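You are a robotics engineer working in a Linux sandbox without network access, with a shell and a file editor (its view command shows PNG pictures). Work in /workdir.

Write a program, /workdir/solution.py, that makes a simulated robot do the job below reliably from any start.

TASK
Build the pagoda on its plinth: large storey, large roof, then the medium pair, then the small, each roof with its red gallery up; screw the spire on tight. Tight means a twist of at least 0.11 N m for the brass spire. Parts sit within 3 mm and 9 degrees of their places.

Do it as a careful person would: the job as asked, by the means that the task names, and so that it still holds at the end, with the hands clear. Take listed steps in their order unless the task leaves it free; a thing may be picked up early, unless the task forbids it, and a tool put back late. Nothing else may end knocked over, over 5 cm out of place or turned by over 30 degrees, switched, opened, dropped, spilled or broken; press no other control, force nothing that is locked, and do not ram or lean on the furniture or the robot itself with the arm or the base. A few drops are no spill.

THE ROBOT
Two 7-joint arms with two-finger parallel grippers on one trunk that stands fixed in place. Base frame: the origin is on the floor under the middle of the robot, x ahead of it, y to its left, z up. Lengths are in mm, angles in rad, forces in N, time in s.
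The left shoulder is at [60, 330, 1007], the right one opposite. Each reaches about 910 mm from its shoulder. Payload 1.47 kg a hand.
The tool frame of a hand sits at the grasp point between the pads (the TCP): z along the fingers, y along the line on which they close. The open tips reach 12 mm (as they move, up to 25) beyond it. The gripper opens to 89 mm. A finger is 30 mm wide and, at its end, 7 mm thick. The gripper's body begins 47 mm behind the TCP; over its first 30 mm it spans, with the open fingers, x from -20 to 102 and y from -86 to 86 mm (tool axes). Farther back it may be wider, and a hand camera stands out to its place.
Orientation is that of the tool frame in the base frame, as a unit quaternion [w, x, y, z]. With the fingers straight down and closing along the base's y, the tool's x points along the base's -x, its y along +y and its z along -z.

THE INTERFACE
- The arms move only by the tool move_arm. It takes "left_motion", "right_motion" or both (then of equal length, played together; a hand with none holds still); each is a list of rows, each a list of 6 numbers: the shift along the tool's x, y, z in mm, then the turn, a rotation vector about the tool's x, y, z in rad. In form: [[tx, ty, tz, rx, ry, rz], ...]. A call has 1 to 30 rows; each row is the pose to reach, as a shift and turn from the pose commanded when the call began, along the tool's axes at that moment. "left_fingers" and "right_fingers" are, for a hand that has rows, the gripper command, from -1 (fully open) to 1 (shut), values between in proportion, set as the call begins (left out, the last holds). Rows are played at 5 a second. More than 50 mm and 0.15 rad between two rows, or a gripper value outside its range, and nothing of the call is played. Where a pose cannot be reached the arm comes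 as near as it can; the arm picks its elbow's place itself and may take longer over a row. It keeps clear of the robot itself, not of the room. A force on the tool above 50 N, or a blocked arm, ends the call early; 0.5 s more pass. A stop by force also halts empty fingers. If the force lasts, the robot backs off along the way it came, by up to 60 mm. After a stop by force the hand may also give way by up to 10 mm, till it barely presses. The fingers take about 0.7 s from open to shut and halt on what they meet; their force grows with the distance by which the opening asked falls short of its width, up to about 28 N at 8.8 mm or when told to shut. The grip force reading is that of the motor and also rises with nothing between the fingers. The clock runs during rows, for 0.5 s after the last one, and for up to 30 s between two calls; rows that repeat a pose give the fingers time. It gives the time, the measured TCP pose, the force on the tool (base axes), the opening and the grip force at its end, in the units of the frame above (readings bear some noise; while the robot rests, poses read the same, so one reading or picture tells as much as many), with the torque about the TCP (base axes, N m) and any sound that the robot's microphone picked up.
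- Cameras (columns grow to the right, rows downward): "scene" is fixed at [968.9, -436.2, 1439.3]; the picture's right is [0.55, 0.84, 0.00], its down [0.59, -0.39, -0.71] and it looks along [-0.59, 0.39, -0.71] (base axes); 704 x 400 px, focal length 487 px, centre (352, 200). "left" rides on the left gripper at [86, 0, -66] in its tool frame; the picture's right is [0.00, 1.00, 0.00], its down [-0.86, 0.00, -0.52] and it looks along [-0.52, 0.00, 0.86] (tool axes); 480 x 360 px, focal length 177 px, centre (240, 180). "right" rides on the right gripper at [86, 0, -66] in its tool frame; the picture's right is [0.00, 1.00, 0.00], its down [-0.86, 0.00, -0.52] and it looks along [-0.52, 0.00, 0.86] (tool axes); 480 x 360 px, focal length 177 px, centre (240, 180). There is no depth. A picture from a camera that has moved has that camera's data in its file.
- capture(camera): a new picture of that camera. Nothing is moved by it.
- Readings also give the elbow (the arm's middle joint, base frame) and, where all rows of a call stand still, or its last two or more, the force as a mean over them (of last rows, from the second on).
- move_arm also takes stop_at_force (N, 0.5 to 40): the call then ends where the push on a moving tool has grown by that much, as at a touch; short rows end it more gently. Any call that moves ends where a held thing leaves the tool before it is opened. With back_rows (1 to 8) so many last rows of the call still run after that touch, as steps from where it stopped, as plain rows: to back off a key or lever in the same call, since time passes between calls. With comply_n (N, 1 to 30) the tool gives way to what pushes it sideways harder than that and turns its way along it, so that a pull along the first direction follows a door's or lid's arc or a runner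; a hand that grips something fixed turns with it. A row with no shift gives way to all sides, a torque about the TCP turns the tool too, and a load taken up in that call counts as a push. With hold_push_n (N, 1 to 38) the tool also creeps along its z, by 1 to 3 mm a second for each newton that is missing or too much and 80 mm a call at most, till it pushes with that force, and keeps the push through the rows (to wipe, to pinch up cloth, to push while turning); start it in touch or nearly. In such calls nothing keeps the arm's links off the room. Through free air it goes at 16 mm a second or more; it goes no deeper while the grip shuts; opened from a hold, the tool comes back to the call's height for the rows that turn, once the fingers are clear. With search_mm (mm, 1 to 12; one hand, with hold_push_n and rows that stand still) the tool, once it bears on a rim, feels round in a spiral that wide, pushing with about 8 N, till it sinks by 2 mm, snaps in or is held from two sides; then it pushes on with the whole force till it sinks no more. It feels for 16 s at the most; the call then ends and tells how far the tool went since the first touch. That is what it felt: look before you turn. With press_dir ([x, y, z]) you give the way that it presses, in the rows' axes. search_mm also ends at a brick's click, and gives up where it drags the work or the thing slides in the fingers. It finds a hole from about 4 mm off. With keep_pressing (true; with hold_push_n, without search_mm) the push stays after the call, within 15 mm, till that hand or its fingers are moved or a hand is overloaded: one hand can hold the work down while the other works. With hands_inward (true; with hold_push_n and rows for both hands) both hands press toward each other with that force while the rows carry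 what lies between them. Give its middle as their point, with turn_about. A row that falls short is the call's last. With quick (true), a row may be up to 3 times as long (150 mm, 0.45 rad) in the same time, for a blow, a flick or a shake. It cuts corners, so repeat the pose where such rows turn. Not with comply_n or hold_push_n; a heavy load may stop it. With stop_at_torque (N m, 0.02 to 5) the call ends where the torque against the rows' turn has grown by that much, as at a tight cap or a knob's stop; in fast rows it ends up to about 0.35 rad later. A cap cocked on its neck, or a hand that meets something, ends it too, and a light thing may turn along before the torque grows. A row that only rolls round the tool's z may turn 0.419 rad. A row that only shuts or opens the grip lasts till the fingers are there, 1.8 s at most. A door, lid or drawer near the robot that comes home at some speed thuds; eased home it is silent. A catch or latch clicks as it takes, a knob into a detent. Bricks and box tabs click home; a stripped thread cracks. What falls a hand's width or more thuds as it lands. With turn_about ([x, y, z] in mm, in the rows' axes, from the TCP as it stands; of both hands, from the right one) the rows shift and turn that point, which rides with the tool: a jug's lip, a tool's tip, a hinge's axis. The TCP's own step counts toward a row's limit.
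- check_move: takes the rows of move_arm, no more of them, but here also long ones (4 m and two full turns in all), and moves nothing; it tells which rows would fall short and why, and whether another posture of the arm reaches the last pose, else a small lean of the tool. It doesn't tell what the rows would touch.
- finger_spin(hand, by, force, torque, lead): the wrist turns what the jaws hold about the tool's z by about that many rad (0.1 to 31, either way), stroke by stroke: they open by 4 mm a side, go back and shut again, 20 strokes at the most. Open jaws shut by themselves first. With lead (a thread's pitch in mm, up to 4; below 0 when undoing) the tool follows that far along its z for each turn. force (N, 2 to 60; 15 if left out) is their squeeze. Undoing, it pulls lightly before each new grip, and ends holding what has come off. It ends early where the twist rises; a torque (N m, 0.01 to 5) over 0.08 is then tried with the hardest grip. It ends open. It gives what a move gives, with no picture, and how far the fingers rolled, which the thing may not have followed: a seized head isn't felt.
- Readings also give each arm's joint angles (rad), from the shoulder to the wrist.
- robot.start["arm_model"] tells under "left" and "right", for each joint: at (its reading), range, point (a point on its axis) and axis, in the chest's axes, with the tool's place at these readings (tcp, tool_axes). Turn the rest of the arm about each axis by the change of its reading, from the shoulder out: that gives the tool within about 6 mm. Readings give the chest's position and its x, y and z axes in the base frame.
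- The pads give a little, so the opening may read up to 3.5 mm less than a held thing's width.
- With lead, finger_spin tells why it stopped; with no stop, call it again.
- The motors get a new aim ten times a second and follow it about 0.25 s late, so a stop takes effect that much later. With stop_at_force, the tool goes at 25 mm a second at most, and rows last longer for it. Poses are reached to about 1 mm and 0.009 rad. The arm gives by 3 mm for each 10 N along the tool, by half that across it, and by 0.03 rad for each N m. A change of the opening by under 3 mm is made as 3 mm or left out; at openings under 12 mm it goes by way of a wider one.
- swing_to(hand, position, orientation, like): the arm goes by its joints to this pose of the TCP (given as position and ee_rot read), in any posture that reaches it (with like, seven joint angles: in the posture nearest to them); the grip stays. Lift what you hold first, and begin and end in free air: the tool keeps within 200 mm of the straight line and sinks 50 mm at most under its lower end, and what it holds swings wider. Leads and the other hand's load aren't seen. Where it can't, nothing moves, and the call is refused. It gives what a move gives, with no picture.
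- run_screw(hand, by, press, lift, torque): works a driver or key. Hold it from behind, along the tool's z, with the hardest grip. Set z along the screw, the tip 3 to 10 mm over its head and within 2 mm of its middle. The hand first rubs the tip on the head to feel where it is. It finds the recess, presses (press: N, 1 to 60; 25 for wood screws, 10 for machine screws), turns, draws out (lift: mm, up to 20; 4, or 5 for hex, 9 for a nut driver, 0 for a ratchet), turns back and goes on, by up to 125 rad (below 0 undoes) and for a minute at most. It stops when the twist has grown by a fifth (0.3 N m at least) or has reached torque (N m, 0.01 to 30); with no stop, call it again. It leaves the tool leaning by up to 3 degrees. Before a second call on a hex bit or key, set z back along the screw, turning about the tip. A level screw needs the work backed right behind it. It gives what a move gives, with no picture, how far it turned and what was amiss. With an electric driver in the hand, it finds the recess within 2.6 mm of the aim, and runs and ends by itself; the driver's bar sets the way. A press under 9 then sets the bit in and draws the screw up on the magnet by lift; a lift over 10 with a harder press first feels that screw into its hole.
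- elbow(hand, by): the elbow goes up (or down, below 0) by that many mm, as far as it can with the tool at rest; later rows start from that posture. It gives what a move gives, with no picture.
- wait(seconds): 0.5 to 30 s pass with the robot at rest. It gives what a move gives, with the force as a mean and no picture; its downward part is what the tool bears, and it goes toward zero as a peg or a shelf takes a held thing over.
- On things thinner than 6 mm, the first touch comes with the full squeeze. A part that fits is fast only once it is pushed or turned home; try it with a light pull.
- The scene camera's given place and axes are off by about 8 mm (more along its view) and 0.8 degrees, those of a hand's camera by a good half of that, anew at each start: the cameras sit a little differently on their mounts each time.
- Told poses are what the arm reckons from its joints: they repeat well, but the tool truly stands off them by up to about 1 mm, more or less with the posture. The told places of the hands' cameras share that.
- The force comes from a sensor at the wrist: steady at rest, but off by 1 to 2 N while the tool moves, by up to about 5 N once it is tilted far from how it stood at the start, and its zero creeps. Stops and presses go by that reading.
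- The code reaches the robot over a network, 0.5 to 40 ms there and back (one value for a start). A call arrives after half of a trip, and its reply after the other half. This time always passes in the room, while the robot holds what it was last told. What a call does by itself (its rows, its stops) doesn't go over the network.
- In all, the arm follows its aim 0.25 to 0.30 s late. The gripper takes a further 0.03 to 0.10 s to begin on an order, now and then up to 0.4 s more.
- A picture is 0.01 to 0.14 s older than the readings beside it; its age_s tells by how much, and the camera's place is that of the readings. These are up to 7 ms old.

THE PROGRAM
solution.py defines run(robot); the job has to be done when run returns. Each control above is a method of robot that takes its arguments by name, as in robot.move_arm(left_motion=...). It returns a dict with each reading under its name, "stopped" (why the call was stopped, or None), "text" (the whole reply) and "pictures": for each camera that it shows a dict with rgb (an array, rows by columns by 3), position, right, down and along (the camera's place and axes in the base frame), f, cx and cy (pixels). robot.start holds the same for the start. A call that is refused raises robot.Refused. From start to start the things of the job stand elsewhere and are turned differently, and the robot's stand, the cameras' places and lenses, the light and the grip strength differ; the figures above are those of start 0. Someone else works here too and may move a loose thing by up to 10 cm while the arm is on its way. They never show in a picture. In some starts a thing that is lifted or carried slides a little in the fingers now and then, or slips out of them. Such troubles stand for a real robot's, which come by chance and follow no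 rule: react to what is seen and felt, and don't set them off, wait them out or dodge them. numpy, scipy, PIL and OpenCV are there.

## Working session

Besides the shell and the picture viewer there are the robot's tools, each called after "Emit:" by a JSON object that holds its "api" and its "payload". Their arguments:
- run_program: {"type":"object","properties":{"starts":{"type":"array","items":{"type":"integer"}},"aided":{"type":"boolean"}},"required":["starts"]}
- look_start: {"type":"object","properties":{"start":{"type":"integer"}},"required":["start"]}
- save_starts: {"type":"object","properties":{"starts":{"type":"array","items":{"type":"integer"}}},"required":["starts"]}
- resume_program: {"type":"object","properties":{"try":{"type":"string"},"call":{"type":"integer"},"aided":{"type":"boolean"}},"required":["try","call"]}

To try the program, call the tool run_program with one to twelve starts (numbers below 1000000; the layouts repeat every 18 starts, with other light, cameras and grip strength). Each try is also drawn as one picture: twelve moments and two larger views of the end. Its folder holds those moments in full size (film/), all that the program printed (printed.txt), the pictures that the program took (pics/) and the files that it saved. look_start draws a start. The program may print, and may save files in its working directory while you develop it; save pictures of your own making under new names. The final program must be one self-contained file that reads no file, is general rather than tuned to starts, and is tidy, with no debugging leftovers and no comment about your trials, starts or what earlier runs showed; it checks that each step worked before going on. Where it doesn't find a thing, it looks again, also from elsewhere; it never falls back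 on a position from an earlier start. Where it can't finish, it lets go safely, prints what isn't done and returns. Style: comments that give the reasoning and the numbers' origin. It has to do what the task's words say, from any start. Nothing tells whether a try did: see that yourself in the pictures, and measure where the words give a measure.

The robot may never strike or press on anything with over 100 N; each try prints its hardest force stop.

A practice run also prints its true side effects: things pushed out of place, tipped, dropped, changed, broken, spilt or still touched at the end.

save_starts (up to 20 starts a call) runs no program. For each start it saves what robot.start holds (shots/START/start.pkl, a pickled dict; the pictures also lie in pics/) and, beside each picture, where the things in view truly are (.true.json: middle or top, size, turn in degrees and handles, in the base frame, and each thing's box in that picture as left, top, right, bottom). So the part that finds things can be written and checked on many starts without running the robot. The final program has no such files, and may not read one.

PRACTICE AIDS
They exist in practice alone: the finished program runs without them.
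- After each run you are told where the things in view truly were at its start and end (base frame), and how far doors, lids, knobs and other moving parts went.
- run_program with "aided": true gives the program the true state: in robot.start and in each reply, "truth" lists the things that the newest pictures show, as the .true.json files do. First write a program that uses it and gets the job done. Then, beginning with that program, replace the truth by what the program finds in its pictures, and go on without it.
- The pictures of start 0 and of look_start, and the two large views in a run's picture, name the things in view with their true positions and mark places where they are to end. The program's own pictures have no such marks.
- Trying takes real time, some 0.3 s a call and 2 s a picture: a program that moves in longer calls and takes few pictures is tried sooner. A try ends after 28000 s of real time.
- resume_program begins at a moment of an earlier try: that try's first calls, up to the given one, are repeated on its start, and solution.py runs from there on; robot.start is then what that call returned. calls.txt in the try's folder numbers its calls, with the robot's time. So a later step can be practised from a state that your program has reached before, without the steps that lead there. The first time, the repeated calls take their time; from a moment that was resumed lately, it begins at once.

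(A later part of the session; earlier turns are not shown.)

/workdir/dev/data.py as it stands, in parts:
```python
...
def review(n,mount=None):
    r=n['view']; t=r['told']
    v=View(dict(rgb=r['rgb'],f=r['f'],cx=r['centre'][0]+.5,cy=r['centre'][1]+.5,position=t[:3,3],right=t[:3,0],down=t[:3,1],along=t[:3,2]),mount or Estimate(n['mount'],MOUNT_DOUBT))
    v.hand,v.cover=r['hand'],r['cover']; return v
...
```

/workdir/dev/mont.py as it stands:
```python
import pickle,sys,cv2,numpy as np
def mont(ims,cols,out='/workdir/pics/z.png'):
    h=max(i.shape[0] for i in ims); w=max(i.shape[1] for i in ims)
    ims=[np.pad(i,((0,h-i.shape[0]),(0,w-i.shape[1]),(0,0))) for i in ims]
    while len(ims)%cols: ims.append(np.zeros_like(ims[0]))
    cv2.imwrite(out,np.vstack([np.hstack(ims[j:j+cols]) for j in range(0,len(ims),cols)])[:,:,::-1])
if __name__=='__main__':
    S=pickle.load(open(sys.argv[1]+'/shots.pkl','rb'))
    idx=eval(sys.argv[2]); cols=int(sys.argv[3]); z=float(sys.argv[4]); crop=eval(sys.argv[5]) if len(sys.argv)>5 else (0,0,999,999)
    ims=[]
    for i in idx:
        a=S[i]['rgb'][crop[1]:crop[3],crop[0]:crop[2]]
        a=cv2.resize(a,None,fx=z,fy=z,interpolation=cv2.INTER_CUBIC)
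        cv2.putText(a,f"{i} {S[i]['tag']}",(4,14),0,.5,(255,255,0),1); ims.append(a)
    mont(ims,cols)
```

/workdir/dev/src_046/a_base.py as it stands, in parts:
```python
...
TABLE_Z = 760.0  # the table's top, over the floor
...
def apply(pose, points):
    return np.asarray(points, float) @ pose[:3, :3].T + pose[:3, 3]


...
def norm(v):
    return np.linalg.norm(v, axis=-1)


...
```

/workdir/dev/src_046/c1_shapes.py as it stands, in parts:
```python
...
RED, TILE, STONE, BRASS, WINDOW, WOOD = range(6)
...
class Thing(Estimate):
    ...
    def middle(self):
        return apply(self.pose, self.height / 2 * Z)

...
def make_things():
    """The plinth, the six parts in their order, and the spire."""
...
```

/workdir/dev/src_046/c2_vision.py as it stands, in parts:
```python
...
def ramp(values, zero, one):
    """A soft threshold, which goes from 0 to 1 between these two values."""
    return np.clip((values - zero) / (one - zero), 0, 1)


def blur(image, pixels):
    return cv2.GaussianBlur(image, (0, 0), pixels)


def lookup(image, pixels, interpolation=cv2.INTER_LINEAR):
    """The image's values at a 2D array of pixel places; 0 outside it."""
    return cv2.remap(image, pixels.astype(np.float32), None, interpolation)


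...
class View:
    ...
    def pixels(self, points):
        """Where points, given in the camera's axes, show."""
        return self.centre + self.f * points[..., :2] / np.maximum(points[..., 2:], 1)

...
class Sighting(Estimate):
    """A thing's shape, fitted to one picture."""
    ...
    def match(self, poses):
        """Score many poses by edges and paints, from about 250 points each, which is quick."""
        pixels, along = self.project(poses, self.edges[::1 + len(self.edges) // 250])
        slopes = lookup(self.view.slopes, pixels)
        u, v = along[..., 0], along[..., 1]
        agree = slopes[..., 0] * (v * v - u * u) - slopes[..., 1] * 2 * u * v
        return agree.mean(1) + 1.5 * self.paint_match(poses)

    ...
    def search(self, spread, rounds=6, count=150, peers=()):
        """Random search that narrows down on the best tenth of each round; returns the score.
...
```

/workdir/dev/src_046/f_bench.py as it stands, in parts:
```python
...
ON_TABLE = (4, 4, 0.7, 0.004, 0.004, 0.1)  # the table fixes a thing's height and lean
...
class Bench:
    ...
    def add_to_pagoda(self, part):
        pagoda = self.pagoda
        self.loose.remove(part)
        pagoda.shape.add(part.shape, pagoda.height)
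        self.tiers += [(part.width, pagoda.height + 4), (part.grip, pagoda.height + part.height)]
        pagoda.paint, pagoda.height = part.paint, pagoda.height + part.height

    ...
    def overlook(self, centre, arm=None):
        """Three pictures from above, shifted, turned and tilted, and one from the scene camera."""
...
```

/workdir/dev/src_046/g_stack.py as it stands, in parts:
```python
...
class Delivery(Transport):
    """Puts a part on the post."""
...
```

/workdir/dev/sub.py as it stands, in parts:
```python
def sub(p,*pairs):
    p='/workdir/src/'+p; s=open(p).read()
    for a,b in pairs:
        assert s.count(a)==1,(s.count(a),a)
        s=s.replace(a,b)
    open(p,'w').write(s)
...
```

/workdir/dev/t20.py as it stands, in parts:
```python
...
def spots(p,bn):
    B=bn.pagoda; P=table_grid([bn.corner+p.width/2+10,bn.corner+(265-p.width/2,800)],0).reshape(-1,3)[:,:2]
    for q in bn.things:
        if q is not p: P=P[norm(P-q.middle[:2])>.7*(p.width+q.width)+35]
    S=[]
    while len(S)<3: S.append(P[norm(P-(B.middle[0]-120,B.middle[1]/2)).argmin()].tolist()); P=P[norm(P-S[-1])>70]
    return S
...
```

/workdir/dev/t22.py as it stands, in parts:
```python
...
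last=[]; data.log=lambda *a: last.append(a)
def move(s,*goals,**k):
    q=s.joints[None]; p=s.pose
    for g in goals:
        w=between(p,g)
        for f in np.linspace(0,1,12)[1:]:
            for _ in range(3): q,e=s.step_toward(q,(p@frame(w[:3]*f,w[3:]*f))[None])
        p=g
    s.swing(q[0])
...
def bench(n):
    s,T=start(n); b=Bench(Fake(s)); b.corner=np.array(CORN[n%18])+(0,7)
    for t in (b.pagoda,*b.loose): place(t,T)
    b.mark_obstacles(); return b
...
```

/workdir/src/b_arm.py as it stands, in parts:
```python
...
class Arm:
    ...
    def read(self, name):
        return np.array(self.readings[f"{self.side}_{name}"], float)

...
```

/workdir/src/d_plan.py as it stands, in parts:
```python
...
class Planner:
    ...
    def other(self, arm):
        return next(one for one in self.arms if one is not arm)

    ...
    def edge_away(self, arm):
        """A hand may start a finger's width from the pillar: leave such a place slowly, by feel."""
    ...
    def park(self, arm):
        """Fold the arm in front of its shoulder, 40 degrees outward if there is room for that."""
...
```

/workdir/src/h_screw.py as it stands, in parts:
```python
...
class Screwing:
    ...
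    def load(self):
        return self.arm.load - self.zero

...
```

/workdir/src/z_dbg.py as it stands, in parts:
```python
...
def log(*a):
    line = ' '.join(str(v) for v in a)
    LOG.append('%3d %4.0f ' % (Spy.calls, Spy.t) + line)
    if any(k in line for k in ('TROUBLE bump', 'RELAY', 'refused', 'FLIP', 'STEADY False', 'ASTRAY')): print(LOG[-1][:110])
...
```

View /workdir/pics/z.png

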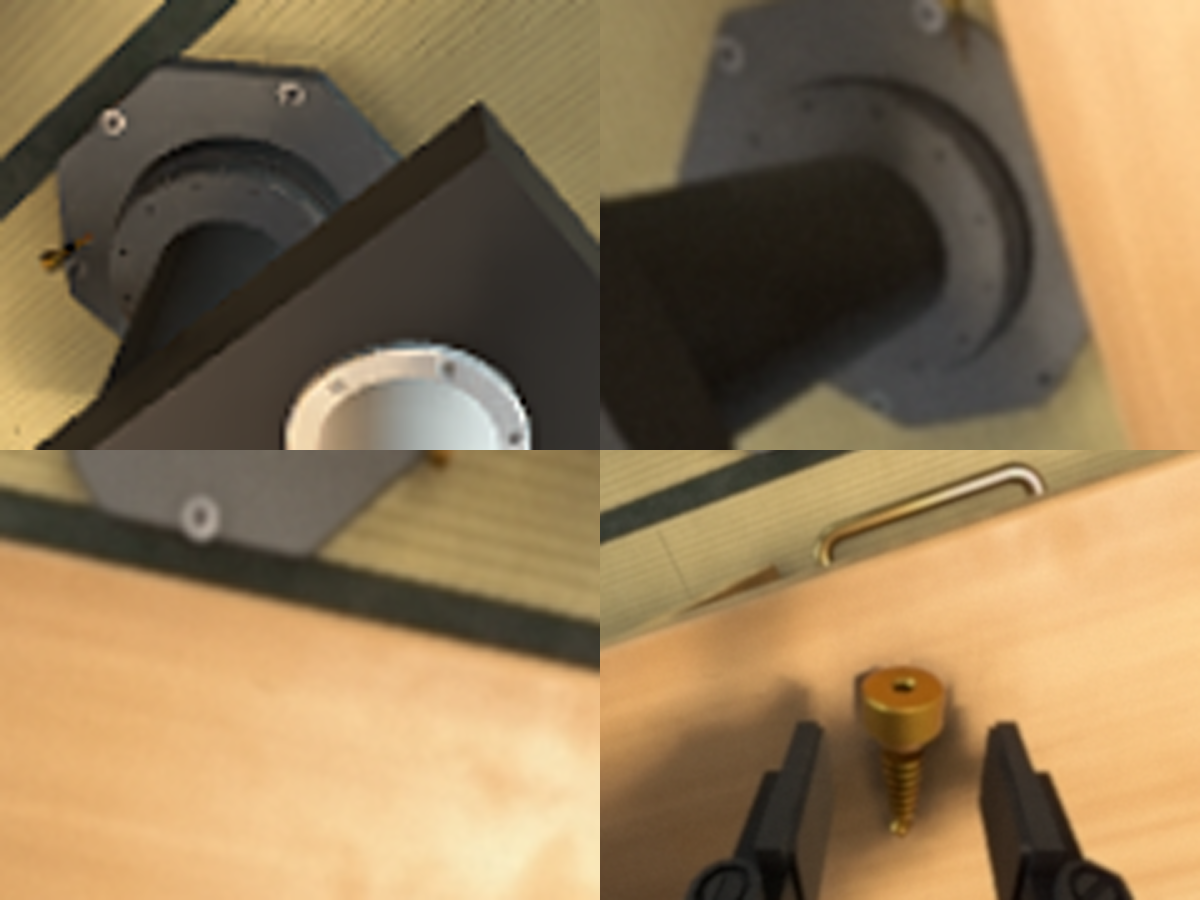

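```bash
cd /workdir; cat src/c2_vision.py
```

```text
# ---- Seeing

FLAT = np.array([1, 1, 0, 0, 0, 1])  # the ways in which a thing on the table can move


def ramp(values, zero, one):
    """A soft threshold, which goes from 0 to 1 between these two values."""
    return np.clip((values - zero) / (one - zero), 0, 1)


def blur(image, pixels):
    return cv2.GaussianBlur(image, (0, 0), pixels)


def lookup(image, pixels, interpolation=cv2.INTER_LINEAR):
    """The image's values at a 2D array of pixel places; 0 outside it."""
    return cv2.remap(image, pixels.astype(np.float32), None, interpolation)


def edge_directions(rgb):
    """Cosine and sine of each edge's doubled angle: the same for both polarities, 0 in speckle."""
    smooth = blur(rgb, 0.6)
    dx, dy = (cv2.Sobel(smooth, -1, *order, scale=1 / 8) for order in ((1, 0), (0, 1)))
    power = (dx * dx + dy * dy).sum(2)
    grain = (2 + 0.06 * smooth.mean(2)) ** 2  # noise and wood grain grow with the brightness
    scale = (power + cv2.dilate(power, None)) / 2 + grain
    return np.dstack([(dx * dx - dy * dy).sum(2) / scale, 2 * (dx * dy).sum(2) / scale])


def nudged(pose, twists):
    """Copies of a pose, each shifted and then turned about its own origin."""
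    poses = np.tile(pose, (len(twists), 1, 1))
    poses[:, :3, :3] = Rotation.from_rotvec(twists[:, 3:]).as_matrix() @ pose[:3, :3]
    poses[:, :3, 3] += twists[:, :3]
    return poses


class View:
    """A picture, prepared for matching shapes. mount corrects the camera's told place."""

    def __init__(self, picture, mount, arm=None):
        self.rgb = picture["rgb"].astype(np.float32)
        self.mount, self.f = mount, picture["f"]
        self.centre = np.array([picture["cx"], picture["cy"]]) - 0.5
        self.told = frame(picture["position"], Rotation.from_matrix(np.transpose(
            [picture["right"], picture["down"], picture["along"]])).as_rotvec())
        self.hand, self.cover = np.eye(4), []  # cover: the gripper's solids, which hide things
        if arm:
            pad, tip = arm.opening / 2, tip_reach(arm.opening)
            finger = [box((-15, pad, tip - 40), (15, pad + 8, tip)),
                      box((-17, pad + 2, -60), (17, pad + 16, tip - 17)),
                      box((-20, pad + 4, -90), (20, 90, tip - 33))]
            self.hand = arm.pose
            self.cover = [box((-36, -70, -150), (36, 70, -45)), *finger,
                          *(planes * (1, -1, 1, 1) for planes in finger)]
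        # Ratios of the channels don't change with the light's strength. Redness: red paint
        # 0.55, table -0.1, brass -0.6. Warmth: grey 0.2, floor 0.45, table 0.7, brass 1.3.
        red, green, blue = np.log(blur(self.rgb, 0.7) + 8).transpose(2, 0, 1)
        redness, warmth = red - 2 * green + blue, red - blue
        painted = ramp(redness, 0.03, 0.3) * ramp(warmth, 0.15, 0.35)
        grey = ramp(warmth, 0.6, 0.35) * (1 - painted)
        self.wood = (ramp(warmth, 0.3, 0.5) * ramp(warmth, 1.1, 0.9)
                     * ramp(redness, -0.24, -0.17) * (1 - painted) * ramp(green, 3.7, 4.0))
        brass = ramp(warmth - redness, 0.95, 1.35) * ramp(redness, -0.15, -0.3)
        glint = ramp(green, 5.0, 5.3) * cv2.morphologyEx(brass, cv2.MORPH_CLOSE, np.ones((7, 7)))
        # Tiles and stone are darker than paper (5.4); stone is lighter than black plastic (3.3).
        level = blur(green, 2)
        self.paints = {RED: painted, TILE: grey * ramp(green, 5.3, 4.9), WINDOW: 1 - painted,
                       STONE: grey * ramp(level, 3.3, 3.8) * ramp(level, 5.45, 5.25),
                       BRASS: np.maximum(brass, glint)}
        self.slopes = edge_directions(self.rgb)

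    @property
    def pose(self):
        return self.told @ self.mount.pose

    def seen_from(self, thing):
        """The camera's pose in the frame that the thing's pose is given in."""
        return np.linalg.inv(self.hand) @ self.pose if thing.holder else self.pose

    def pixels(self, points):
        """Where points, given in the camera's axes, show."""
        return self.centre + self.f * points[..., :2] / np.maximum(points[..., 2:], 1)

    def values(self, image, points):
        """An image's values at a 2D array of points in the base frame."""
        return lookup(image, self.pixels(apply(np.linalg.inv(self.pose), points)))


class Sighting(Estimate):
    """A thing's shape, fitted to one picture."""

    def __init__(self, view, thing, pose, doubt, others=()):
        super().__init__(pose, doubt)
        self.view, self.thing, self.eye = view, thing, view.seen_from(thing)
        self.screens = [(view.hand, view.cover)] + [
            (view.hand @ other.pose if other.holder else other.pose, other.shape.solids)
            for other in others if other is not thing and other.pose is not None]
        self.quality = 0.0
        self.select()

    @property
    def middle(self):
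        return apply(self.pose, self.thing.height / 2 * Z)

    def select(self):
        """Keep the spots and edge points that can show at the present pose."""
        view, shape = self.view, self.thing.shape
        to_camera = np.linalg.inv(self.eye) @ self.pose
        eye = np.linalg.inv(to_camera)[:3, 3]

        def unhidden(rows):
            """Those that show, and their share of those that the thing itself doesn't hide."""
            rows = rows[~hidden(rows[:, :3], eye, shape.solids)]
            points = apply(to_camera, rows[:, :3])
            keep = (np.abs(view.pixels(points) - view.centre) < view.centre - 4).all(1)
            for pose, solids in self.screens:
                local = np.linalg.inv(pose) @ view.pose
                keep &= ~hidden(apply(local, points), local[:3, 3], solids, 0.5)
            return rows[keep], keep.sum() / max(1, len(keep))

        edges, spots = shape.edges, shape.spots
        one, two = (((eye - edges[:, :3]) * edges[:, k:k + 3]).sum(1) > 0 for k in (6, 9))
        self.edges, self.showing = unhidden(edges[np.where(edges[:, 12], one ^ two, one | two)])
        rays = eye - spots[:, :3]
        spots = np.c_[spots, (rays * spots[:, 3:6]).sum(1) / norm(rays) ** 3]
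        spots = spots[spots[:, 7] > 0]
        self.spots = unhidden(spots[RANDOM.permutation(len(spots))[:800]])[0][:250]
        return len(self.edges) > 15 and len(self.spots) > 15

    def project(self, poses, edges):
        """Pixels of edge points, and the edges' directions there, for many poses."""
        to_camera = np.linalg.inv(self.eye) @ poses
        axes = to_camera[:, :3, :3].transpose(0, 2, 1)
        points = edges[:, :3] @ axes + to_camera[:, None, :3, 3]
        pixels = self.view.pixels(points)
        along = self.view.pixels(points + 0.1 * edges[:, 3:6] @ axes) - pixels
        return pixels, along / (norm(along)[..., None] + 1e-9)

    def paint_match(self, poses):
        """The share of the thing's picture that has the right paint; small patches count more."""
        to_camera = np.linalg.inv(self.eye) @ poses
        pixels = self.view.pixels(self.spots[:, :3] @ to_camera[:, :3, :3].transpose(0, 2, 1)
                                  + to_camera[:, None, :3, 3])
        total = weights = 0
        for paint in np.unique(self.spots[:, 6]):
            mine = self.spots[:, 6] == paint
            areas = self.spots[mine, 7] / math.sqrt(self.spots[mine, 7].sum())
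            total = total + lookup(self.view.paints[int(paint)], pixels[:, mine]) @ areas
            weights += areas.sum()
        return total / weights

    def match(self, poses):
        """Score many poses by edges and paints, from about 250 points each, which is quick."""
        pixels, along = self.project(poses, self.edges[::1 + len(self.edges) // 250])
        slopes = lookup(self.view.slopes, pixels)
        u, v = along[..., 0], along[..., 1]
        agree = slopes[..., 0] * (v * v - u * u) - slopes[..., 1] * 2 * u * v
        return agree.mean(1) + 1.5 * self.paint_match(poses)

    def evidence(self):
        """How far the match beats chance, which scores 1, times the size in the picture."""
        (pixels,), _ = self.project(self.pose[None], self.edges)
        return (self.match(self.pose[None])[0] - 1) * norm(pixels.std(0))

    def search(self, spread, rounds=6, count=150, peers=()):
        """Random search that narrows down on the best tenth of each round; returns the score.

        Peers are sightings in other pictures, which the same pose has to suit as well.
        """
        covariance = np.diag(np.square(spread))
        for _ in range(rounds):
            showing = [one for one in (self, *peers) if one.select()]
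            if not showing:
                return -1
            twists = RANDOM.multivariate_normal(np.zeros(6), covariance, count)
            twists[0] = 0
            poses = nudged(self.pose, twists)
            scores = sum(one.match(poses) for one in showing)
            best = np.argsort(-scores)[:count // 10]
            away = twists[best] - twists[best[0]]
            covariance = 0.1 * covariance + 0.6 * away.T @ away / len(away)
            for one in (self, *peers):
                one.pose = poses[best[0]]
        return scores.max()

    def trace(self, reach):
        """Across each edge point, find the nearest clear step in colour, to a part of a pixel."""
        (pixels,), (along,) = self.project(self.pose[None], self.edges)
        across = along[:, ::-1] * (1, -1)
        offsets = np.arange(-reach - 1, reach + 1.1, 0.25)
        line = pixels[:, None] + offsets[:, None] * across[:, None]
        colours = sum(lookup(self.view.rgb, line + k * along[:, None], cv2.INTER_CUBIC)
                      for k in (-1, 0, 1)) / 3
        steps = norm(colours[:, 6:] - colours[:, :-6])
        steps /= 5 + 0.1 * colours.mean((1, 2))[:, None]  # 1 is about the grain
        before, at, after, offsets = steps[:, :-2], steps[:, 1:-1], steps[:, 2:], offsets[4:-4]
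        peaks = np.where((at > before) & (at >= after) & (at > 1), np.sqrt(at), 0)
        best = np.arange(len(at)), (peaks * np.exp(-(offsets / reach) ** 2)).argmax(1)
        bend = np.minimum(before[best] - 2 * at[best] + after[best], -1e-6)
        offset = offsets[best[1]] + 0.125 * (before[best] - after[best]) / bend
        found = peaks[best] > 0
        self.points, self.across = self.edges[found, :3], across[found]
        self.pixels = (pixels + offset[:, None] * across)[found]
        self.weights = ramp(at[best][found], 0.5, 3)
        return np.mean(found * np.exp(-(np.minimum(np.abs(offset), 9) / 0.7) ** 2))

    def misses(self, pose):
        """How far the traced edges lie off, and how that changes with the pose and the mount."""
        view = self.view
        eye = view.seen_from(self.thing)
        arms = self.points @ pose[:3, :3].T
        points = (arms + pose[:3, 3] - eye[:3, 3]) @ eye[:3, :3]
        misses = ((view.pixels(points) - self.pixels) * self.across).sum(1)
        depth = np.maximum(points[:, 2:], 1)
        pull = view.f / depth * np.c_[self.across, -(self.across * points[:, :2] / depth).sum(1)]
        on_thing = pull @ eye[:3, :3].T
        return (misses, np.c_[on_thing, np.cross(arms, on_thing)],
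                -np.c_[pull, np.cross(points, pull)])

    def lies_at(self, pose):
        """One picture tells a place to 14 mm along the line of sight, and better across it."""
        ray, off = (pose - self.eye)[:3, 3], (self.pose - pose)[:3, 3]
        across = 8 if self.thing.kind == "spire" else 4  # a spire has few level edges
        return norm(np.cross(ray, off)) < across * norm(ray) and norm(off) < 14

    def miss(self, pose):
        """By how many pixels the pose typically misses the traced edges."""
        return np.median(np.abs(self.misses(pose)[0]))

    def refine(self):
        """Settle the pose on the traced edges and judge the fit, from 0 to 1."""
        covariance = self.covariance
        for reach in (2.5, 1.5):
            if not self.select():
                return self
            self.trace(reach)
            adjust([(self, self)], soft=reach / 3)
            self.covariance = covariance
        self.support, self.colour = self.trace(1.5), self.paint_match(self.pose[None])[0]
        self.quality = self.support * self.colour
        return self


def adjust(pairs, mounts=(), soft=0.5):
    """Robust least squares: move the estimates of (sighting, estimate) pairs, and the mounts.

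    Neighbouring edge points err alike, so a sighting counts as 30 points good to 0.3 pixels.
    """
    estimates = list(dict.fromkeys([estimate for _, estimate in pairs] + list(mounts)))
    slots = {estimate: slice(6 * k, 6 * k + 6) for k, estimate in enumerate(estimates)}
    prior = np.linalg.inv(block_diag(*(estimate.covariance for estimate in estimates)))
    moved = np.zeros(len(prior))
    for width in soft * np.array([8, 4, 2, 1, 1, 1] if len(pairs) > 1 else [2, 1, 1]):
        normal, slope = prior.copy(), prior @ moved
        for sighting, estimate in pairs:
            misses, by_pose, by_mount = sighting.misses(estimate.pose)
            rows = np.zeros((len(misses), len(prior)))
            rows[:, slots[estimate]] = by_pose
            if sighting.view.mount in slots:
                rows[:, slots[sighting.view.mount]] = by_mount
            weights = sighting.weights / (1 + (misses / width) ** 2)
            weights *= 30 / max(30, len(misses)) / 0.3 ** 2
            normal += rows.T * weights @ rows
            slope += rows.T * weights @ misses
        step = -np.linalg.solve(normal, slope)
        moved += step
        for estimate, slot in slots.items():
            estimate.pose = nudged(estimate.pose, step[None, slot])[0]
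    covariance = np.linalg.inv(normal)
    for estimate, slot in slots.items():
        estimate.covariance = covariance[slot, slot]


def sight(view, thing, others, spread=None):
    """Fit the thing near the pose where it is believed to be; if that is poor, farther out."""
    doubt = np.sqrt(np.diag(thing.covariance))
    spread = doubt if spread is None else np.array(spread)
    sightings = []
    for scale in (0.5, 1, 1, 2, 2):
        sighting = Sighting(view, thing, thing.pose, np.maximum(doubt, spread), others)
        sighting.search(scale * spread)
        sightings.append(sighting.refine())
        best = max(sightings, key=lambda one: one.quality * one.showing)  # hiding mustn't pay
        if len(sightings) > 1 and best.quality > 0.6:
            break
    return best


def table_grid(region, height):
    """Points 3 mm apart between the region's two corners, at a height over the table."""
    x, y = np.meshgrid(*(np.arange(low, high, 3.0) for low, high in np.transpose(region)))
    return np.dstack([x, y, np.full_like(x, TABLE_Z + height)])


def align(view, others):
    """Shift a camera's mount till it shows the red faces where the other views do."""
    grid = table_grid([(150, -500), (850, 550)], 25)  # the arms' reach, at the parts' height
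    own, *rest = (blur(one.values(one.paints[RED], grid), 2) for one in (view, *others))
    overlap = cv2.matchTemplate(sum(rest), own[20:-20, 20:-20], cv2.TM_CCORR)
    shift = 3.0 * (np.array(cv2.minMaxLoc(overlap)[3]) - 20)
    view.mount.pose = shifted(view.mount.pose, np.r_[shift, 0] @ view.told[:3, :3])


def find_corner(views):
    """The table's front right corner: two long edges begin there in all views, and so does wood."""
    def mean(image, x, y):
        """The mean over so many cells ahead of each cell or, below 0, behind it."""
        return cv2.blur(image, (abs(x), abs(y)), anchor=(max(0, -x - 1), max(0, -y - 1)),
                        borderType=cv2.BORDER_CONSTANT)

    grid, onsets = table_grid([(150, -600), (900, 400)], 0), []
    for view in views:
        inside = cv2.erode(view.values(np.ones_like(view.wood), grid), np.ones((7, 7)))
        along_y = edge_directions(view.values(view.rgb, grid))[..., 0] * inside
        front = cv2.dilate(cv2.blur(along_y, (1, 9)), np.ones((1, 5)))  # views differ by 2 cells
        side = cv2.dilate(cv2.blur(-along_y, (9, 1)), np.ones((5, 1)))
        wood = view.values(view.wood + view.paints[RED], grid)
        onsets.append([mean(front, 1, 100) - mean(front, 1, -100),
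                       mean(side, 80, 1) - mean(side, -80, 1),
                       2 * mean(wood, 30, 30) - mean(wood, -30, 30) - mean(wood, 30, -30)])
    score = blur(np.cbrt(np.sum(onsets, 0).clip(0).prod(0)), 1.5)
    find_corner.score = score  #DBG
    return grid.reshape(-1, 3)[score.argmax(), :2]


def blobs(view, paint, height, region):
    """Middles of the patches of a paint that lie within a region of the table."""
    grid = table_grid(region, height)
    plan = view.values(view.paints[paint], grid)
    size = 3 if paint in (RED, BRASS) else 8  # in cells, about a quarter of a patch's width
    patch = blur(plan, size) - 0.7 * blur(plan, 2 * size)
    peaks = (patch == cv2.dilate(patch, np.ones((2 * size + 5,) * 2))) & (patch > 0.08)
    return grid[peaks][np.argsort(-patch[peaks])][:14] * (1, 1, 0)


def candidates(view, thing, region, screens):
    """Fit the thing to every patch that it may be."""
    found = []
    for rest in thing.rests[:None if thing.tumbled else 1]:
        paint = TILE if thing.paint == RED and rest[2, 2] < -0.5 else thing.paint
        square = thing.paint != BRASS and abs(rest[2, 2]) > 0.99
        height = max(22, thing.height - 10) if paint == RED else 12
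        for place in blobs(view, paint, height, region):
            best, score = None, 0.9
            for yaw in np.arange(0, 90 if square else 360, 45) * DEG:
                sighting = Sighting(view, thing, frame(place, yaw * Z) @ rest,
                                    (5, 5, 1, 0.01, 0.01, 0.2), screens)
                value = sighting.search(FLAT * (7, 7, 0, 0, 0, 0.25), 2, 100)
                if value > score:
                    best, score = sighting, value
            if best:
                best.search(FLAT * (3, 3, 0, 0, 0, 0.12), 3, 100)
                found.append(best.refine())
    return [sighting for sighting in found if sighting.showing > 0.6 and sighting.quality > 0.2]


def assign(fits, things, least):
    """Give each thing its best fit, if its fits' squared qualities add up to the least.

    Fits at the same place add up over the views, and each place goes to one thing only.
    """
    places, votes, best = [], {}, {}
    for fit in fits:
        middle = fit.middle[:2]
        if not places or norm(places - middle).min() > 35:  # no two middles lie that close
            places.append(middle)
        key = things.index(fit.thing), norm(places - middle).argmin()
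        seen = votes.setdefault(key, {})
        seen[fit.view] = max(seen.get(fit.view, 0), fit.quality)
        best[key] = max(best.get(key, fit), fit,  # a hand's camera is nearer
                        key=lambda one: one.quality + 0.3 * bool(one.view.cover))
    table = np.zeros((len(things), len(places)))
    for key, seen in votes.items():
        table[key] = sum(quality ** 2 for quality in seen.values())
    assign.table = table  #DBG
    return {things[key[0]]: best[key] for key in zip(*linear_sum_assignment(-table))
            if table[key] > least}


def locate(views, fits, others):
    """The pose that suits all views, for a thing that may have landed on something else.

    Each fit takes it to lie on the table, so it may truly be up to 30 mm up the line of sight.
    """
    spread, results = (6, 6, 6, 0.15, 0.15, 0.15), []
    for fit, rise in itertools.product(fits, (4, 22)):
        ray = fit.eye[:3, 3] - fit.middle
        pose = shifted(fit.pose, ray * rise / ray[2])
        first, *rest = (Sighting(view, fit.thing, pose, spread, others) for view in views)
        first.search(spread, 4, peers=rest)
        first.search(np.divide(spread, 3), 4, peers=rest)
        results.append((sum(one.evidence() for one in (first, *rest) if one.select()), first.pose))
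    locate.results = results  #DBG
    return max(results, key=lambda result: result[0])[1]
```

```bash
cd /workdir && cat src/c1_shapes.py | sed -n 90,240p; cat dev/t9.py | head -50; cat dev/data.py | head -40
```

```text
    """Which points have a solid between them and the eye?"""
    result = np.zeros(len(points), bool)
    for planes in solids:
        height = points @ planes[:, :3].T - planes[:, 3] - grow
        slope = (eye - points) @ planes[:, :3].T + 1e-9
        crossing = -height / slope
        enter = np.where(slope < 0, crossing, 0).max(1, initial=0)
        result |= enter < np.where(slope > 0, crossing, 1).min(1, initial=1)
    return result


def storey_shape(width, height, windows, window, pane):
    """A red block; on each side windows at these places, with frame and pane of these sizes."""
    shape = Shape()
    shape.block((width - BEVEL, BEVEL), (width - BEVEL, height), RED)
    shape.outline(polygon(HOLE, height, 4), Z)
    shape.outline(polygon(HOLE, 0, 4), -Z)
    for side in (turn(k * 90 * DEG * Z) for k in range(4)):
        for middle, size in itertools.product(windows, (window, pane)):
            corners = polygon(1, 0, 4)[:, [2, 0, 1]] * (0, *size)
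            corners += ((width - BEVEL) / 2, middle, height / 2)
            shape.outline(apply(side, corners), side[:3, 0], WINDOW)
    return shape


def roof_shape(width, gallery):
    """Eaves, tiled slopes and the red gallery."""
    shape = Shape()
    shape.block((width, 0), (width, 3), TILE)
    shape.block((width, 3), (gallery - 2, 12.2), TILE, rims=())
    shape.block((gallery - BEVEL, 12.2), (gallery - BEVEL / 2, 23), RED)
    shape.outline(polygon(HOLE, 23, 4), Z)
    shape.outline(polygon(HOLE, 0, 4), -Z)
    return Shape().add(shape, 0)


def plinth_shape():
    """Two stone steps, the square post with its taper, and the threaded stud."""
    shape = Shape()
    shape.block((87.6, 0), (87.6, 12), STONE)
    shape.block((69.3, 12), (69.3, 22), STONE)
    shape.block((10, 22), (10, 162), WOOD, rims=())
    shape.block((10, 162), (6.6, 172), WOOD, rims=(1,))
    shape.block((6, 172), (6, 183), BRASS, 16, rims=())
    shape.block((6, 183), (3.5, POST_TOP), BRASS, 16, rims=(1,))
    return Shape().add(shape, 0)


def spire_shape():
    """The cup with its threaded hole, then dome, rings and bud."""
    shape = Shape()
    shape.block((25.2, 0), (25.2, 14), BRASS, 20)
    shape.outline(polygon(6.6, 0, 12), -Z)
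    for low, high in (((23, 14), (15, 21)), ((15, 21), (5, 24)), ((14.5, 26), (9, 55)),
                      ((4, 61), (7.5, 65)), ((7.5, 65), (2, 71))):
        shape.block(low, high, BRASS, 12, rims=())
    return Shape().add(shape, 0)


class Estimate:
    """A pose and its uncertainty: shift and turn along the axes that it is given in."""

    def __init__(self, pose, doubt):
        self.set(pose, doubt)

    def set(self, pose, doubt):
        self.pose, self.covariance = pose, np.diag(np.square(doubt))


class Thing(Estimate):
    """A part. Its pose is in the base frame or, while it is held, in the holder's tool frame."""

    def __init__(self, name, shape, width, height, grip, paint, rests):
        super().__init__(None, np.ones(6))
        self.name, self.kind, self.shape, self.paint = name, name.split()[-1], shape, paint
        self.width, self.height = width, height
        self.grip = grip  # its width where the fingers take it
        self.holder = None
        self.on_post = False
        self.standoff = 0  # how far it stands over its seat there
        self.tumbled = False  # it may have fallen, and lie in any way
        # The ways it can lie on the table: tipped about its y, its bulk over the origin.
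        self.rests = []
        bulk = np.average(shape.spots[:, :3], 0, norm(shape.spots[:, 3:6]))
        for tipped in (turn(angle * DEG * Y) @ frame(-bulk) for angle in rests):
            lowest = apply(tipped, shape.edges[:, :3])[:, 2].min()
            self.rests.append(shifted(tipped, (TABLE_Z - lowest) * Z))

    def rest_near(self, pose):
        return min(self.rests, key=lambda rest: abs(rest[2, 2] - pose[2, 2]))

    def levelled(self, pose):
        """The pose, put exactly into the nearest of the ways in which the thing rests."""
        rest = self.rest_near(pose)
        twist = pose[:3, :3] @ rest[:3, :3].T
        level = turn(math.atan2(twist[1, 0], twist[0, 0]) * Z) @ rest
        level[:2, 3] = pose[:2, 3]
        return level

    def settle(self):
        """Level the pose, unless it is clearly propped up: pictures tell 1 mm and 2 degrees."""
        if self.kind == "spire" and self.pose[2, 2] < 0.7:  # it is round: let its y lie level
            self.pose = self.pose @ turn(math.atan2(-self.pose[2, 1], -self.pose[2, 0]) * Z)
        level = self.levelled(self.pose)
        off = between(level, self.pose)
        if norm(off[:3]) < 4 and norm(off[3:]) < 6 * DEG:
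            self.pose = level

    def span(self, grasp):
        """How wide it is between the pads of a tool at this pose in its frame."""
        if abs(grasp[2, 1]) > 0.7:
            return self.height
        return self.width if self.overturned else self.grip

    @property
    def overturned(self):
        """Whether it is a storey on its side or a roof on its gallery."""
        up = self.pose[2, 2]
        return {"storey": abs(up) < 0.7, "roof": up < 0}.get(self.kind, False)

    @property
    def middle(self):
        return apply(self.pose, self.height / 2 * Z)

    @property
    def bounds(self):
        return (self.pose @ frame(self.height / 2 * Z),
                np.array([self.width, self.width, self.height]) / 2)


def make_things():
    """The plinth, the six parts in their order, and the spire."""
    def storey(size, width, height, *windows):
        return Thing(size + " storey", storey_shape(width, height, *windows),
                     width, height, width, RED, (0, 90))

    def roof(size, width, gallery):
        leaning = 180 - math.atan2(21, (width - gallery) / 2) / DEG  # on its gallery and an eave
        return Thing(size + " roof", roof_shape(width, gallery),
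                     width, 23, gallery, RED, (0, 180, leaning))

    return [Thing("plinth", plinth_shape(), 88, 22, 0, STONE, (0,)),
            storey("large", 52, 32, (-15.6, 0, 15.6), (10.5, 21.3), (6.8, 12)),
            roof("large", 92, 48),
            storey("medium", 44, 28, (-9.9, 9.9), (15.5, 18.8), (8.7, 10.5)),
            roof("medium", 80, 40),
            storey("small", 36, 25, (0,), (28.7, 16.4), (14.3, 9.4)),
            roof("small", 68, 28),
            Thing("spire", spire_shape(), 26, 70, 25.3, BRASS, (99, 0))]  # 99: on cup and bud


"""t9.py RUN:CALL ... : replay Bench.find on the overlook views of that call"""
import sys; sys.path.insert(0,'/workdir/dev')
import data; from data import *
import re
data.log=lambda *a: print(*a) if 'fallen' in a[0] or 'saw' in a[0] else None
ims=[]
def bench_at(r,c):
    N=[n for g in pickle.load(open(f'runs/{r}/notes.pkl','rb')) for n in g if n['call']==c]
    b=Bench.__new__(Bench); b.pagoda,*b.loose=make_things(); b.spire=b.loose[-1]; b.tiers=[]
    while b.pagoda.height<N[0]['height']: b.add_to_pagoda(b.loose[0])
    for name,p,_ in N[0]['others']: next(t for t in (b.pagoda,*b.loose) if t.name==name).set(p,ON_TABLE)
    corner=np.array([float(x) for x in re.search(r'corner \[(.*)\]',open(f'runs/{r}/log.txt').read()).group(1).split()])
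    b.corner=corner; V={}
    for n in N: V.setdefault(id(n['view']),n)
    views=[review(n) for n in V.values()]; b.mounts={i:v.mount for i,v in enumerate(views)}; Spy.T.update(N[0]['truth'])
    return b,views
if __name__=='__main__':
  for a in sys.argv[1:]:
    r,c=a.split(':'); b,views=bench_at(r,int(c)); p=b.loose[0]; p.tumbled=True; t0=time.time(); print(a)
    b.find(views,b.loose); print('   %.0fs'%(time.time()-t0))
    ims+=[draw(v,[Sighting(v,p,p.pose,ON_TABLE,b.things)],4,300) for v in views]
  mont(ims,4)
import pickle,json,numpy as np
def start(n):
    s=pickle.load(open(f'/workdir/shots/{n}/start.pkl','rb'))
    T={t['name']:t for c in('scene','left','right') for t in (lambda j:j if isinstance(j,list) else j['things'])(json.load(open(f'/workdir/shots/{n}/pics/000_{c}.true.json')))}
    return s,T
import glob,time,cv2,sys
from mont import mont
np.set_printoptions(precision=2,suppress=True,linewidth=200)
for _f in sorted(glob.glob('/workdir/src/*.py')): exec(compile(open(_f).read(),_f,'exec'))
def tname(t): return {'plinth':'pagoda plinth','spire':'brass spire'}.get(t.name) or t.name.replace(' ',' pagoda ')
def draw(view,sights,z=3,crop=None):
    im=cv2.resize(view.rgb.astype(np.uint8),None,fx=z,fy=z,interpolation=cv2.INTER_CUBIC); al=[]
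    for s in sights:
        px=s.project(s.pose[None],s.edges)[0][0]; al.append(px)
        for u in px: cv2.circle(im,tuple(np.round((u+.5)*z-.5).astype(int).tolist()),1,(0,255,0),-1)
        if len(px): cv2.putText(im,'%s %.2f'%(s.thing.name[:9],s.quality),tuple((px.min(0)*z).astype(int).tolist()),0,.5,(0,255,255),1)
    if crop:
        c=np.concatenate(al+[view.centre[None]*1.0] if not sum(map(len,al)) else al); c=((c.min(0)+c.max(0))/2*z).astype(int); c=np.clip(c-crop//2,0,np.array(im.shape[1::-1])-crop); im=im[c[1]:c[1]+crop,c[0]:c[0]+crop]
    return im
class FA:
    def __init__(s,st,h):
        q=st[h+'_ee_rot']; s.pose=frame(st[h+'_position'],Rotation.from_quat(q[1:]+q[:1]).as_rotvec()); s.opening=st[h+'_width']
def mkview(S,mounts): return View(S,mounts[S['cam']],FA(S['st'],S['cam']) if S['cam']!='scene' else None)
def place(t,T):
    q=T[tname(t)]; t.pose=turn((q['yaw']-90)*DEG*Z)@t.rests[0]; t.pose[:2,3]+=q['centre'][:2]-t.middle[:2]; t.set(t.pose,(5,5,.7,.004,.004,.1)); t.holder=None
def review(n,mount=None):
    r=n['view']; t=r['told']
    v=View(dict(rgb=r['rgb'],f=r['f'],cx=r['centre'][0]+.5,cy=r['centre'][1]+.5,position=t[:3,3],right=t[:3,0],down=t[:3,1],along=t[:3,2]),mount or Estimate(n['mount'],MOUNT_DOUBT))
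    v.hand,v.cover=r['hand'],r['cover']; return v
_W={}
def world(n):
    h=n['height']
    if h not in _W:
        th=make_things()
        for t in th[1:7]:
            if th[0].height<h: th[0].shape.add(t.shape,th[0].height); th[0].height+=t.height
        _W[h]=th
    import copy
    D={t.name:copy.copy(t) for t in _W[h]}; o=[]
    for name,p,held in n['others']: D[name].pose=p; D[name].holder=held or None; o.append(D[name])
```

```bash
cd /workdir && cat > dev/t29.py <<'PY'
"""red-green log ratio on true spire pixels"""
import sys; sys.path.insert(0,'/workdir/dev')
import data; from data import *
sp=make_things()[-1]; out=[]
for r in sorted(glob.glob('runs/049*')+glob.glob('runs/041*')+glob.glob('runs/035*')):
    if '143' in r: continue
    for g in pickle.load(open(r+'/notes.pkl','rb')):
        for n in g:
            if n['name']=='spire' and n['quality']>0.5 and n['showing']>0.6:
                v=review(n); sp.holder=n['held'] or None
                s=Sighting(v,sp,n['pose'],ON_TABLE)
                px=v.pixels(apply(np.linalg.inv(s.eye)@s.pose,s.spots[:,:3]))
                L=np.log(blur(v.rgb,0.7)+8); c=lookup(L,px[None])[0]; b=lookup(v.paints[BRASS],px[None])[0]
                rg=(c[:,0]-c[:,1])[b>0.5]
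                out.append(np.percentile(rg,[1,5,25,50,95]))
out=np.array(out); print(len(out)); print(np.percentile(out,[0,1,5,50,95,100],axis=0))
N=[n for g in pickle.load(open('runs/049_start143/notes.pkl','rb')) for n in g if n['call']==250 and n['name']=='spire' and n['quality']>.35]
for n in N:
    v=review(n); sp.holder=None; s=Sighting(v,sp,n['pose'],ON_TABLE)
    px=v.pixels(apply(np.linalg.inv(s.eye)@s.pose,s.spots[:,:3]))
    L=np.log(blur(v.rgb,0.7)+8); c=lookup(L,px[None])[0]; b=lookup(v.paints[BRASS],px[None])[0]
    print('false',np.percentile((c[:,0]-c[:,1])[b>.5],[1,5,25,50,95]))
PY
OMP_NUM_THREADS=1 python3 dev/t29.py
```

```text
528
[[0.   0.05 0.17 0.24 0.33]
 [0.02 0.08 0.2  0.26 0.36]
 [0.05 0.14 0.24 0.3  0.4 ]
 [0.18 0.23 0.31 0.37 0.5 ]
 [0.29 0.31 0.39 0.46 0.61]
 [0.34 0.37 0.45 0.56 0.79]]
false [-0.96 -0.95 -0.89 -0.75 -0.4 ]
false [-0.83 -0.83 -0.77 -0.65 -0.44]
false [-0.82 -0.8  -0.77 -0.7  -0.1 ]
```

```bash
cd /workdir && python3 - <<'PY'
import sys; sys.path.insert(0,'dev')
from sub import sub
sub('c2_vision.py',
 ('''        brass = ramp(warmth - redness, 0.95, 1.35) * ramp(redness, -0.15, -0.3)
''','''        brass = (ramp(warmth - redness, 0.95, 1.35) * ramp(redness, -0.15, -0.3)
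                 * ramp(red - green, -0.15, 0.05))  # brass 0.35, a green label -0.7
'''))
PY
export OMP_NUM_THREADS=1
A=$(grep 'fallen' runs/049_start143/log.txt | awk '{print "049_start143:"$1}' | tr '\n' ' '); echo $A; timeout 550 python3 dev/t9.py $A | grep -v '^   [0-9]*s' | cut -c1-150
```

```text
049_start143:134 049_start143:232 049_start143:241 049_start143:250 049_start143:282 049_start143:291 049_start143:317 049_start143:332 049_start143:341 049_start143:357 049_start143:366 049_start143:387 049_start143:395 049_start143:404 049_start143:413 049_start143:424 049_start143:434 049_start143:445 049_start143:455 049_start143:464 049_start143:472 049_start143:481 049_start143:490
049_start143:134
  saw medium roof [0.58 0.8  0.61 0.57] res [0.3  0.23 0.28 0.23] moved [ 0.2 -0.3 -0.4] [-0.7  0.4  0.3]
  fallen True [ 557. -111.  771.] [91. 90.  1.] [ 76.38  76.35  75.32  64.62  55.97  47.81  22.11  20.78   0.    -6.03 -12.35 -20.41 -21.89 -24.6  -27
049_start143:232
049_start143:241
  fallen False [340. 121. 800.] [80. 86. 10.] [-18.56 -19.94 -20.4  -23.77 -26.88 -28.92 -29.31 -32.73]
049_start143:250
049_start143:282
049_start143:291
049_start143:317
049_start143:332
049_start143:341
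049_start143:357
  fallen False [710. 163. 787.] [179.  90.  91.] [4.62 4.01 3.63 2.92 1.73 1.64]
049_start143:366
049_start143:387
049_start143:395
049_start143:404
049_start143:413
  fallen False [714. 153. 763.] [155.  90. 115.] [ 1.12  0.92 -1.25 -1.73]
049_start143:424
049_start143:434
049_start143:445
049_start143:455
049_start143:464
049_start143:472
  fallen False [708. 163. 786.] [163.  90.  73.] [ 8.66  4.7   4.52  4.51  4.36  4.31  4.    1.65  1.07 -2.52]
049_start143:481
049_start143:490
```

```bash
cd /workdir && cat > dev/t30.py <<'PY'
"""where dropped parts came to lie (distance from the post at the drop, and afterwards)"""
import glob,re,pickle,numpy as np
for r in sorted(glob.glob('runs/0[2-9]*_start*')):
    try: L=open(r+'/log.txt').read().split('\n'); S=pickle.load(open(r+'/states.pkl','rb'))
    except Exception: continue
    for i,l in enumerate(L):
        if 'give up 0.' in l and not any('INJECT' in x for x in L):
            c=int(l.split()[0]); st=S[max(k for k in S if k<=c)]; P=np.array(st['things']['plinth'][0])[:2,3]
            f=next((x for x in L[i:] if 'fallen True' in x),None)
            name=next(x for x in L[i::-1] if re.match(r'\s*\d+\s+\d+ (large|medium|small|spire)',x)).split(None,2)[2]
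            if f:
                p=np.array([float(x) for x in re.search(r'\[(.*?)\]',f).group(1).split()])
                print(r[5:],'%-14s'%name,'aside,height',l.split()[-2:],'-> aside',round(np.linalg.norm(p[:2]-P)),'edge',(p[:2]-st['corner']).round(),re.findall(r'\[(.*?)\]',f)[1])
            else: print(r[5:],name,l.split()[-2:],'none')
PY
python3 dev/t30.py
cat > dev/t31.py <<'PY'
"""edge distance of the high legs of the chosen routes"""
import sys; sys.path.insert(0,'/workdir/dev')
from t22 import *
for n in eval(sys.argv[1]):
    b=bench(n); pl=b.planner; out=[]; t0=time.time()
    pl.edge_away(b.arms[1])
    for a in b.arms: pl.park(pl.other(a)); pl.active=a; b.overlook(b.pagoda.middle,a)
    for p in list(b.loose):
        try:
            e=Delivery(b,p); c=last[-1][3]; P=(np.array(e.route)@np.linalg.inv(e.grasp))[:,:3,3]
            d=(P[:,:2]-b.corner).min(1); spot=P[4,2]>TABLE_Z+100
            out.append('%s%.1f %s%3d/%3d'%(e.arm.side[0],c,'*' if spot else ' ',d[6],d[7:9].min())); e.arm.move(*e.route,e.route[-2])
        except Trouble: out.append('NONE         ')
        if p is not b.spire: b.add_to_pagoda(p)
    print('%2d'%n,(b.pagoda.middle[:2]-b.corner).round(),' | '.join(out),flush=True)
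PY
export OMP_NUM_THREADS=1; (timeout 570 python3 dev/t31.py "range(9)" > /tmp/a.txt 2>&1 &  timeout 570 python3 dev/t31.py "range(9,18)" > /tmp/b.txt 2>&1; wait); cat /tmp/a.txt /tmp/b.txt
```

```text
020_start20 medium storey  aside,height ['108', '45'] -> aside 146 edge [223. 403.] 179.  90.  89.
020_start26 medium storey  aside,height ['111', '42'] -> aside 134 edge [232. 404.] 88. 90.  2.
020_start26 small storey   aside,height ['173', '42'] -> aside 226 edge [113.  66.] 180.  90.  90.
020_start26 spire          aside,height ['167', '56'] -> aside 164 edge [120. 420.] 172.  90.  98.
020_start41 spire          aside,height ['186', '56'] -> aside 213 edge [149. 538.] 173.  88.  97.
020_start50 small roof     aside,height ['221', '42'] -> aside 270 edge [177. 205.] 90. 91.  1.
030_start69 medium storey  aside,height ['119', '41'] -> aside 140 edge [ 52. 196.] 89. 89.  1.
035_start74 spire          aside,height ['172', '55'] -> aside 136 edge [141. 396.] 172.  90.  98.
035_start74 spire          aside,height ['164', '76'] -> aside 121 edge [180. 385.] 170.  90. 100.
035_start78 medium roof    aside,height ['132', '192'] -> aside 131 edge [304. 206.] 89. 90.  1.
035_start78 small roof     aside,height ['123', '100'] -> aside 122 edge [186. 394.] 90. 90.  0.
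035_start81 large roof     aside,height ['147', '41'] -> aside 150 edge [160. 375.] 90. 90.  0.
035_start81 large roof     aside,height ['142', '205'] -> aside 135 edge [179. 362.] 90. 91.  1.
035_start81 small roof     aside,height ['120', '42'] -> aside 120 edge [ 62. 244.] 90. 90.  0.
035_start83 medium storey  aside,height ['106', '201'] -> aside 104 edge [232. 364.] 89. 90.  1.
040_start78 large roof     aside,height ['141', '100'] -> aside 130 edge [239. 392.] 70. 90. 20.
041_start114 large storey   aside,height ['106', '21'] -> aside 96 edge [145. 188.] 91. 92.  2.
041_start117 small storey   aside,height ['112', '41'] -> aside 73 edge [157. 161.] 178.  90.  88.
041_start121 medium roof    aside,height ['170', '42'] -> aside 198 edge [136. 109.] 90. 90.  0.
049_start141 small storey   aside,height ['101', '83'] -> aside 140 edge [210. 165.]  87. 102.  13.
049_start141 spire          aside,height ['277', '57'] -> aside 246 edge [120. 537.] 171.  90.  99.
049_start143 spire          aside,height ['152', '130'] -> aside 122 edge [307. 194.] 177.  88.  93.
 0 [177. 245.] r1.6  188/194 | r0.8  247/214 | r1.4  177/190 | r3.9  178/144 | r2.1  144/147 | r1.6  177/202 | l1.6  177/146
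 1 [202. 287.] r1.4  174/222 | r0.8  202/242 | l1.2  202/218 | r0.9  220/236 | r4.4 * 51/214 | r1.2  202/230 | r2.0  128/123
 2 [179. 263.] r1.7  206/195 | r0.8  249/215 | l0.5  232/153 | r2.0  196/209 | r1.7  162/149 | r2.2  179/203 | r1.6  178/ 96
 3 [204. 266.] r1.4  260/222 | r0.6  274/234 | r1.0  204/218 | r1.5  199/235 | r2.0  165/177 | r1.4  204/230 | l1.3  275/134
 4 [182. 278.] r1.5  180/201 | r0.9  182/221 | l0.9  235/154 | r3.2  211/125 | r3.5  177/155 | r1.4  182/209 | l1.8  181/108
 5 [200. 328.] r1.5  230/171 | r1.7  257/239 | r2.9  200/216 | r0.9  261/234 | r1.0  240/171 | l0.7  261/173 | l3.7  199/119
 6 [192. 273.] r1.8  216/164 | r1.8  262/233 | r2.2  273/164 | r1.3  206/227 | r1.1  242/164 | r1.4  192/221 | r3.0  263/110
 7 [196. 228.] r1.9  130/175 | r2.1  125/180 | r1.6  142/174 | r2.7  161/180 | r1.7  196/173 | r1.3  196/178 | r1.0  267/115
 9 [184. 228.] r1.3  240/189 | r1.0  184/184 | r0.8  237/185 | r2.9  228/175 | r2.5  133/165 | r1.5  184/189 | l1.6  183/117
10 [182. 279.] r1.6  222/198 | r0.7  252/218 | r1.2  182/194 | r1.4  212/212 | r1.1  228/152 | r1.5  182/206 | l0.9  254/123
11 [162. 290.] r1.3  162/179 | l0.8  232/199 | l1.3  215/132 | l1.1  223/193 | r2.9  202/130 | l2.2  223/139 | l1.4  234/ 95
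12 [199. 298.] r1.6  185/218 | l0.7  269/168 | l1.3  191/214 | l0.9  231/232 | l4.1  197/169 | l0.9  260/169 | l2.2  271/152
13 [205. 294.] r2.1  181/226 | r1.5  134/246 | l0.9  205/222 | l1.3  161/240 | r5.1  193/172 | l1.3  205/234 | l1.4  204/125
14 [195. 395.] l1.2  251/167 | l0.5  265/167 | l1.0  248/167 | l0.8  261/167 | l1.1  195/167 | l1.9  256/167 | l1.6  267/123
15 [157. 292.] r1.5  157/174 | r1.6  227/194 | r1.4  157/170 | r1.2  225/132 | l3.0  204/127 | l1.0  264/126 | l1.5  229/ 90
16 [181. 297.] r1.3  199/199 | r1.4  181/219 | l0.9  234/154 | l1.2  230/156 | l1.8  181/151 | l1.9  242/155 | l2.9  253/152
```

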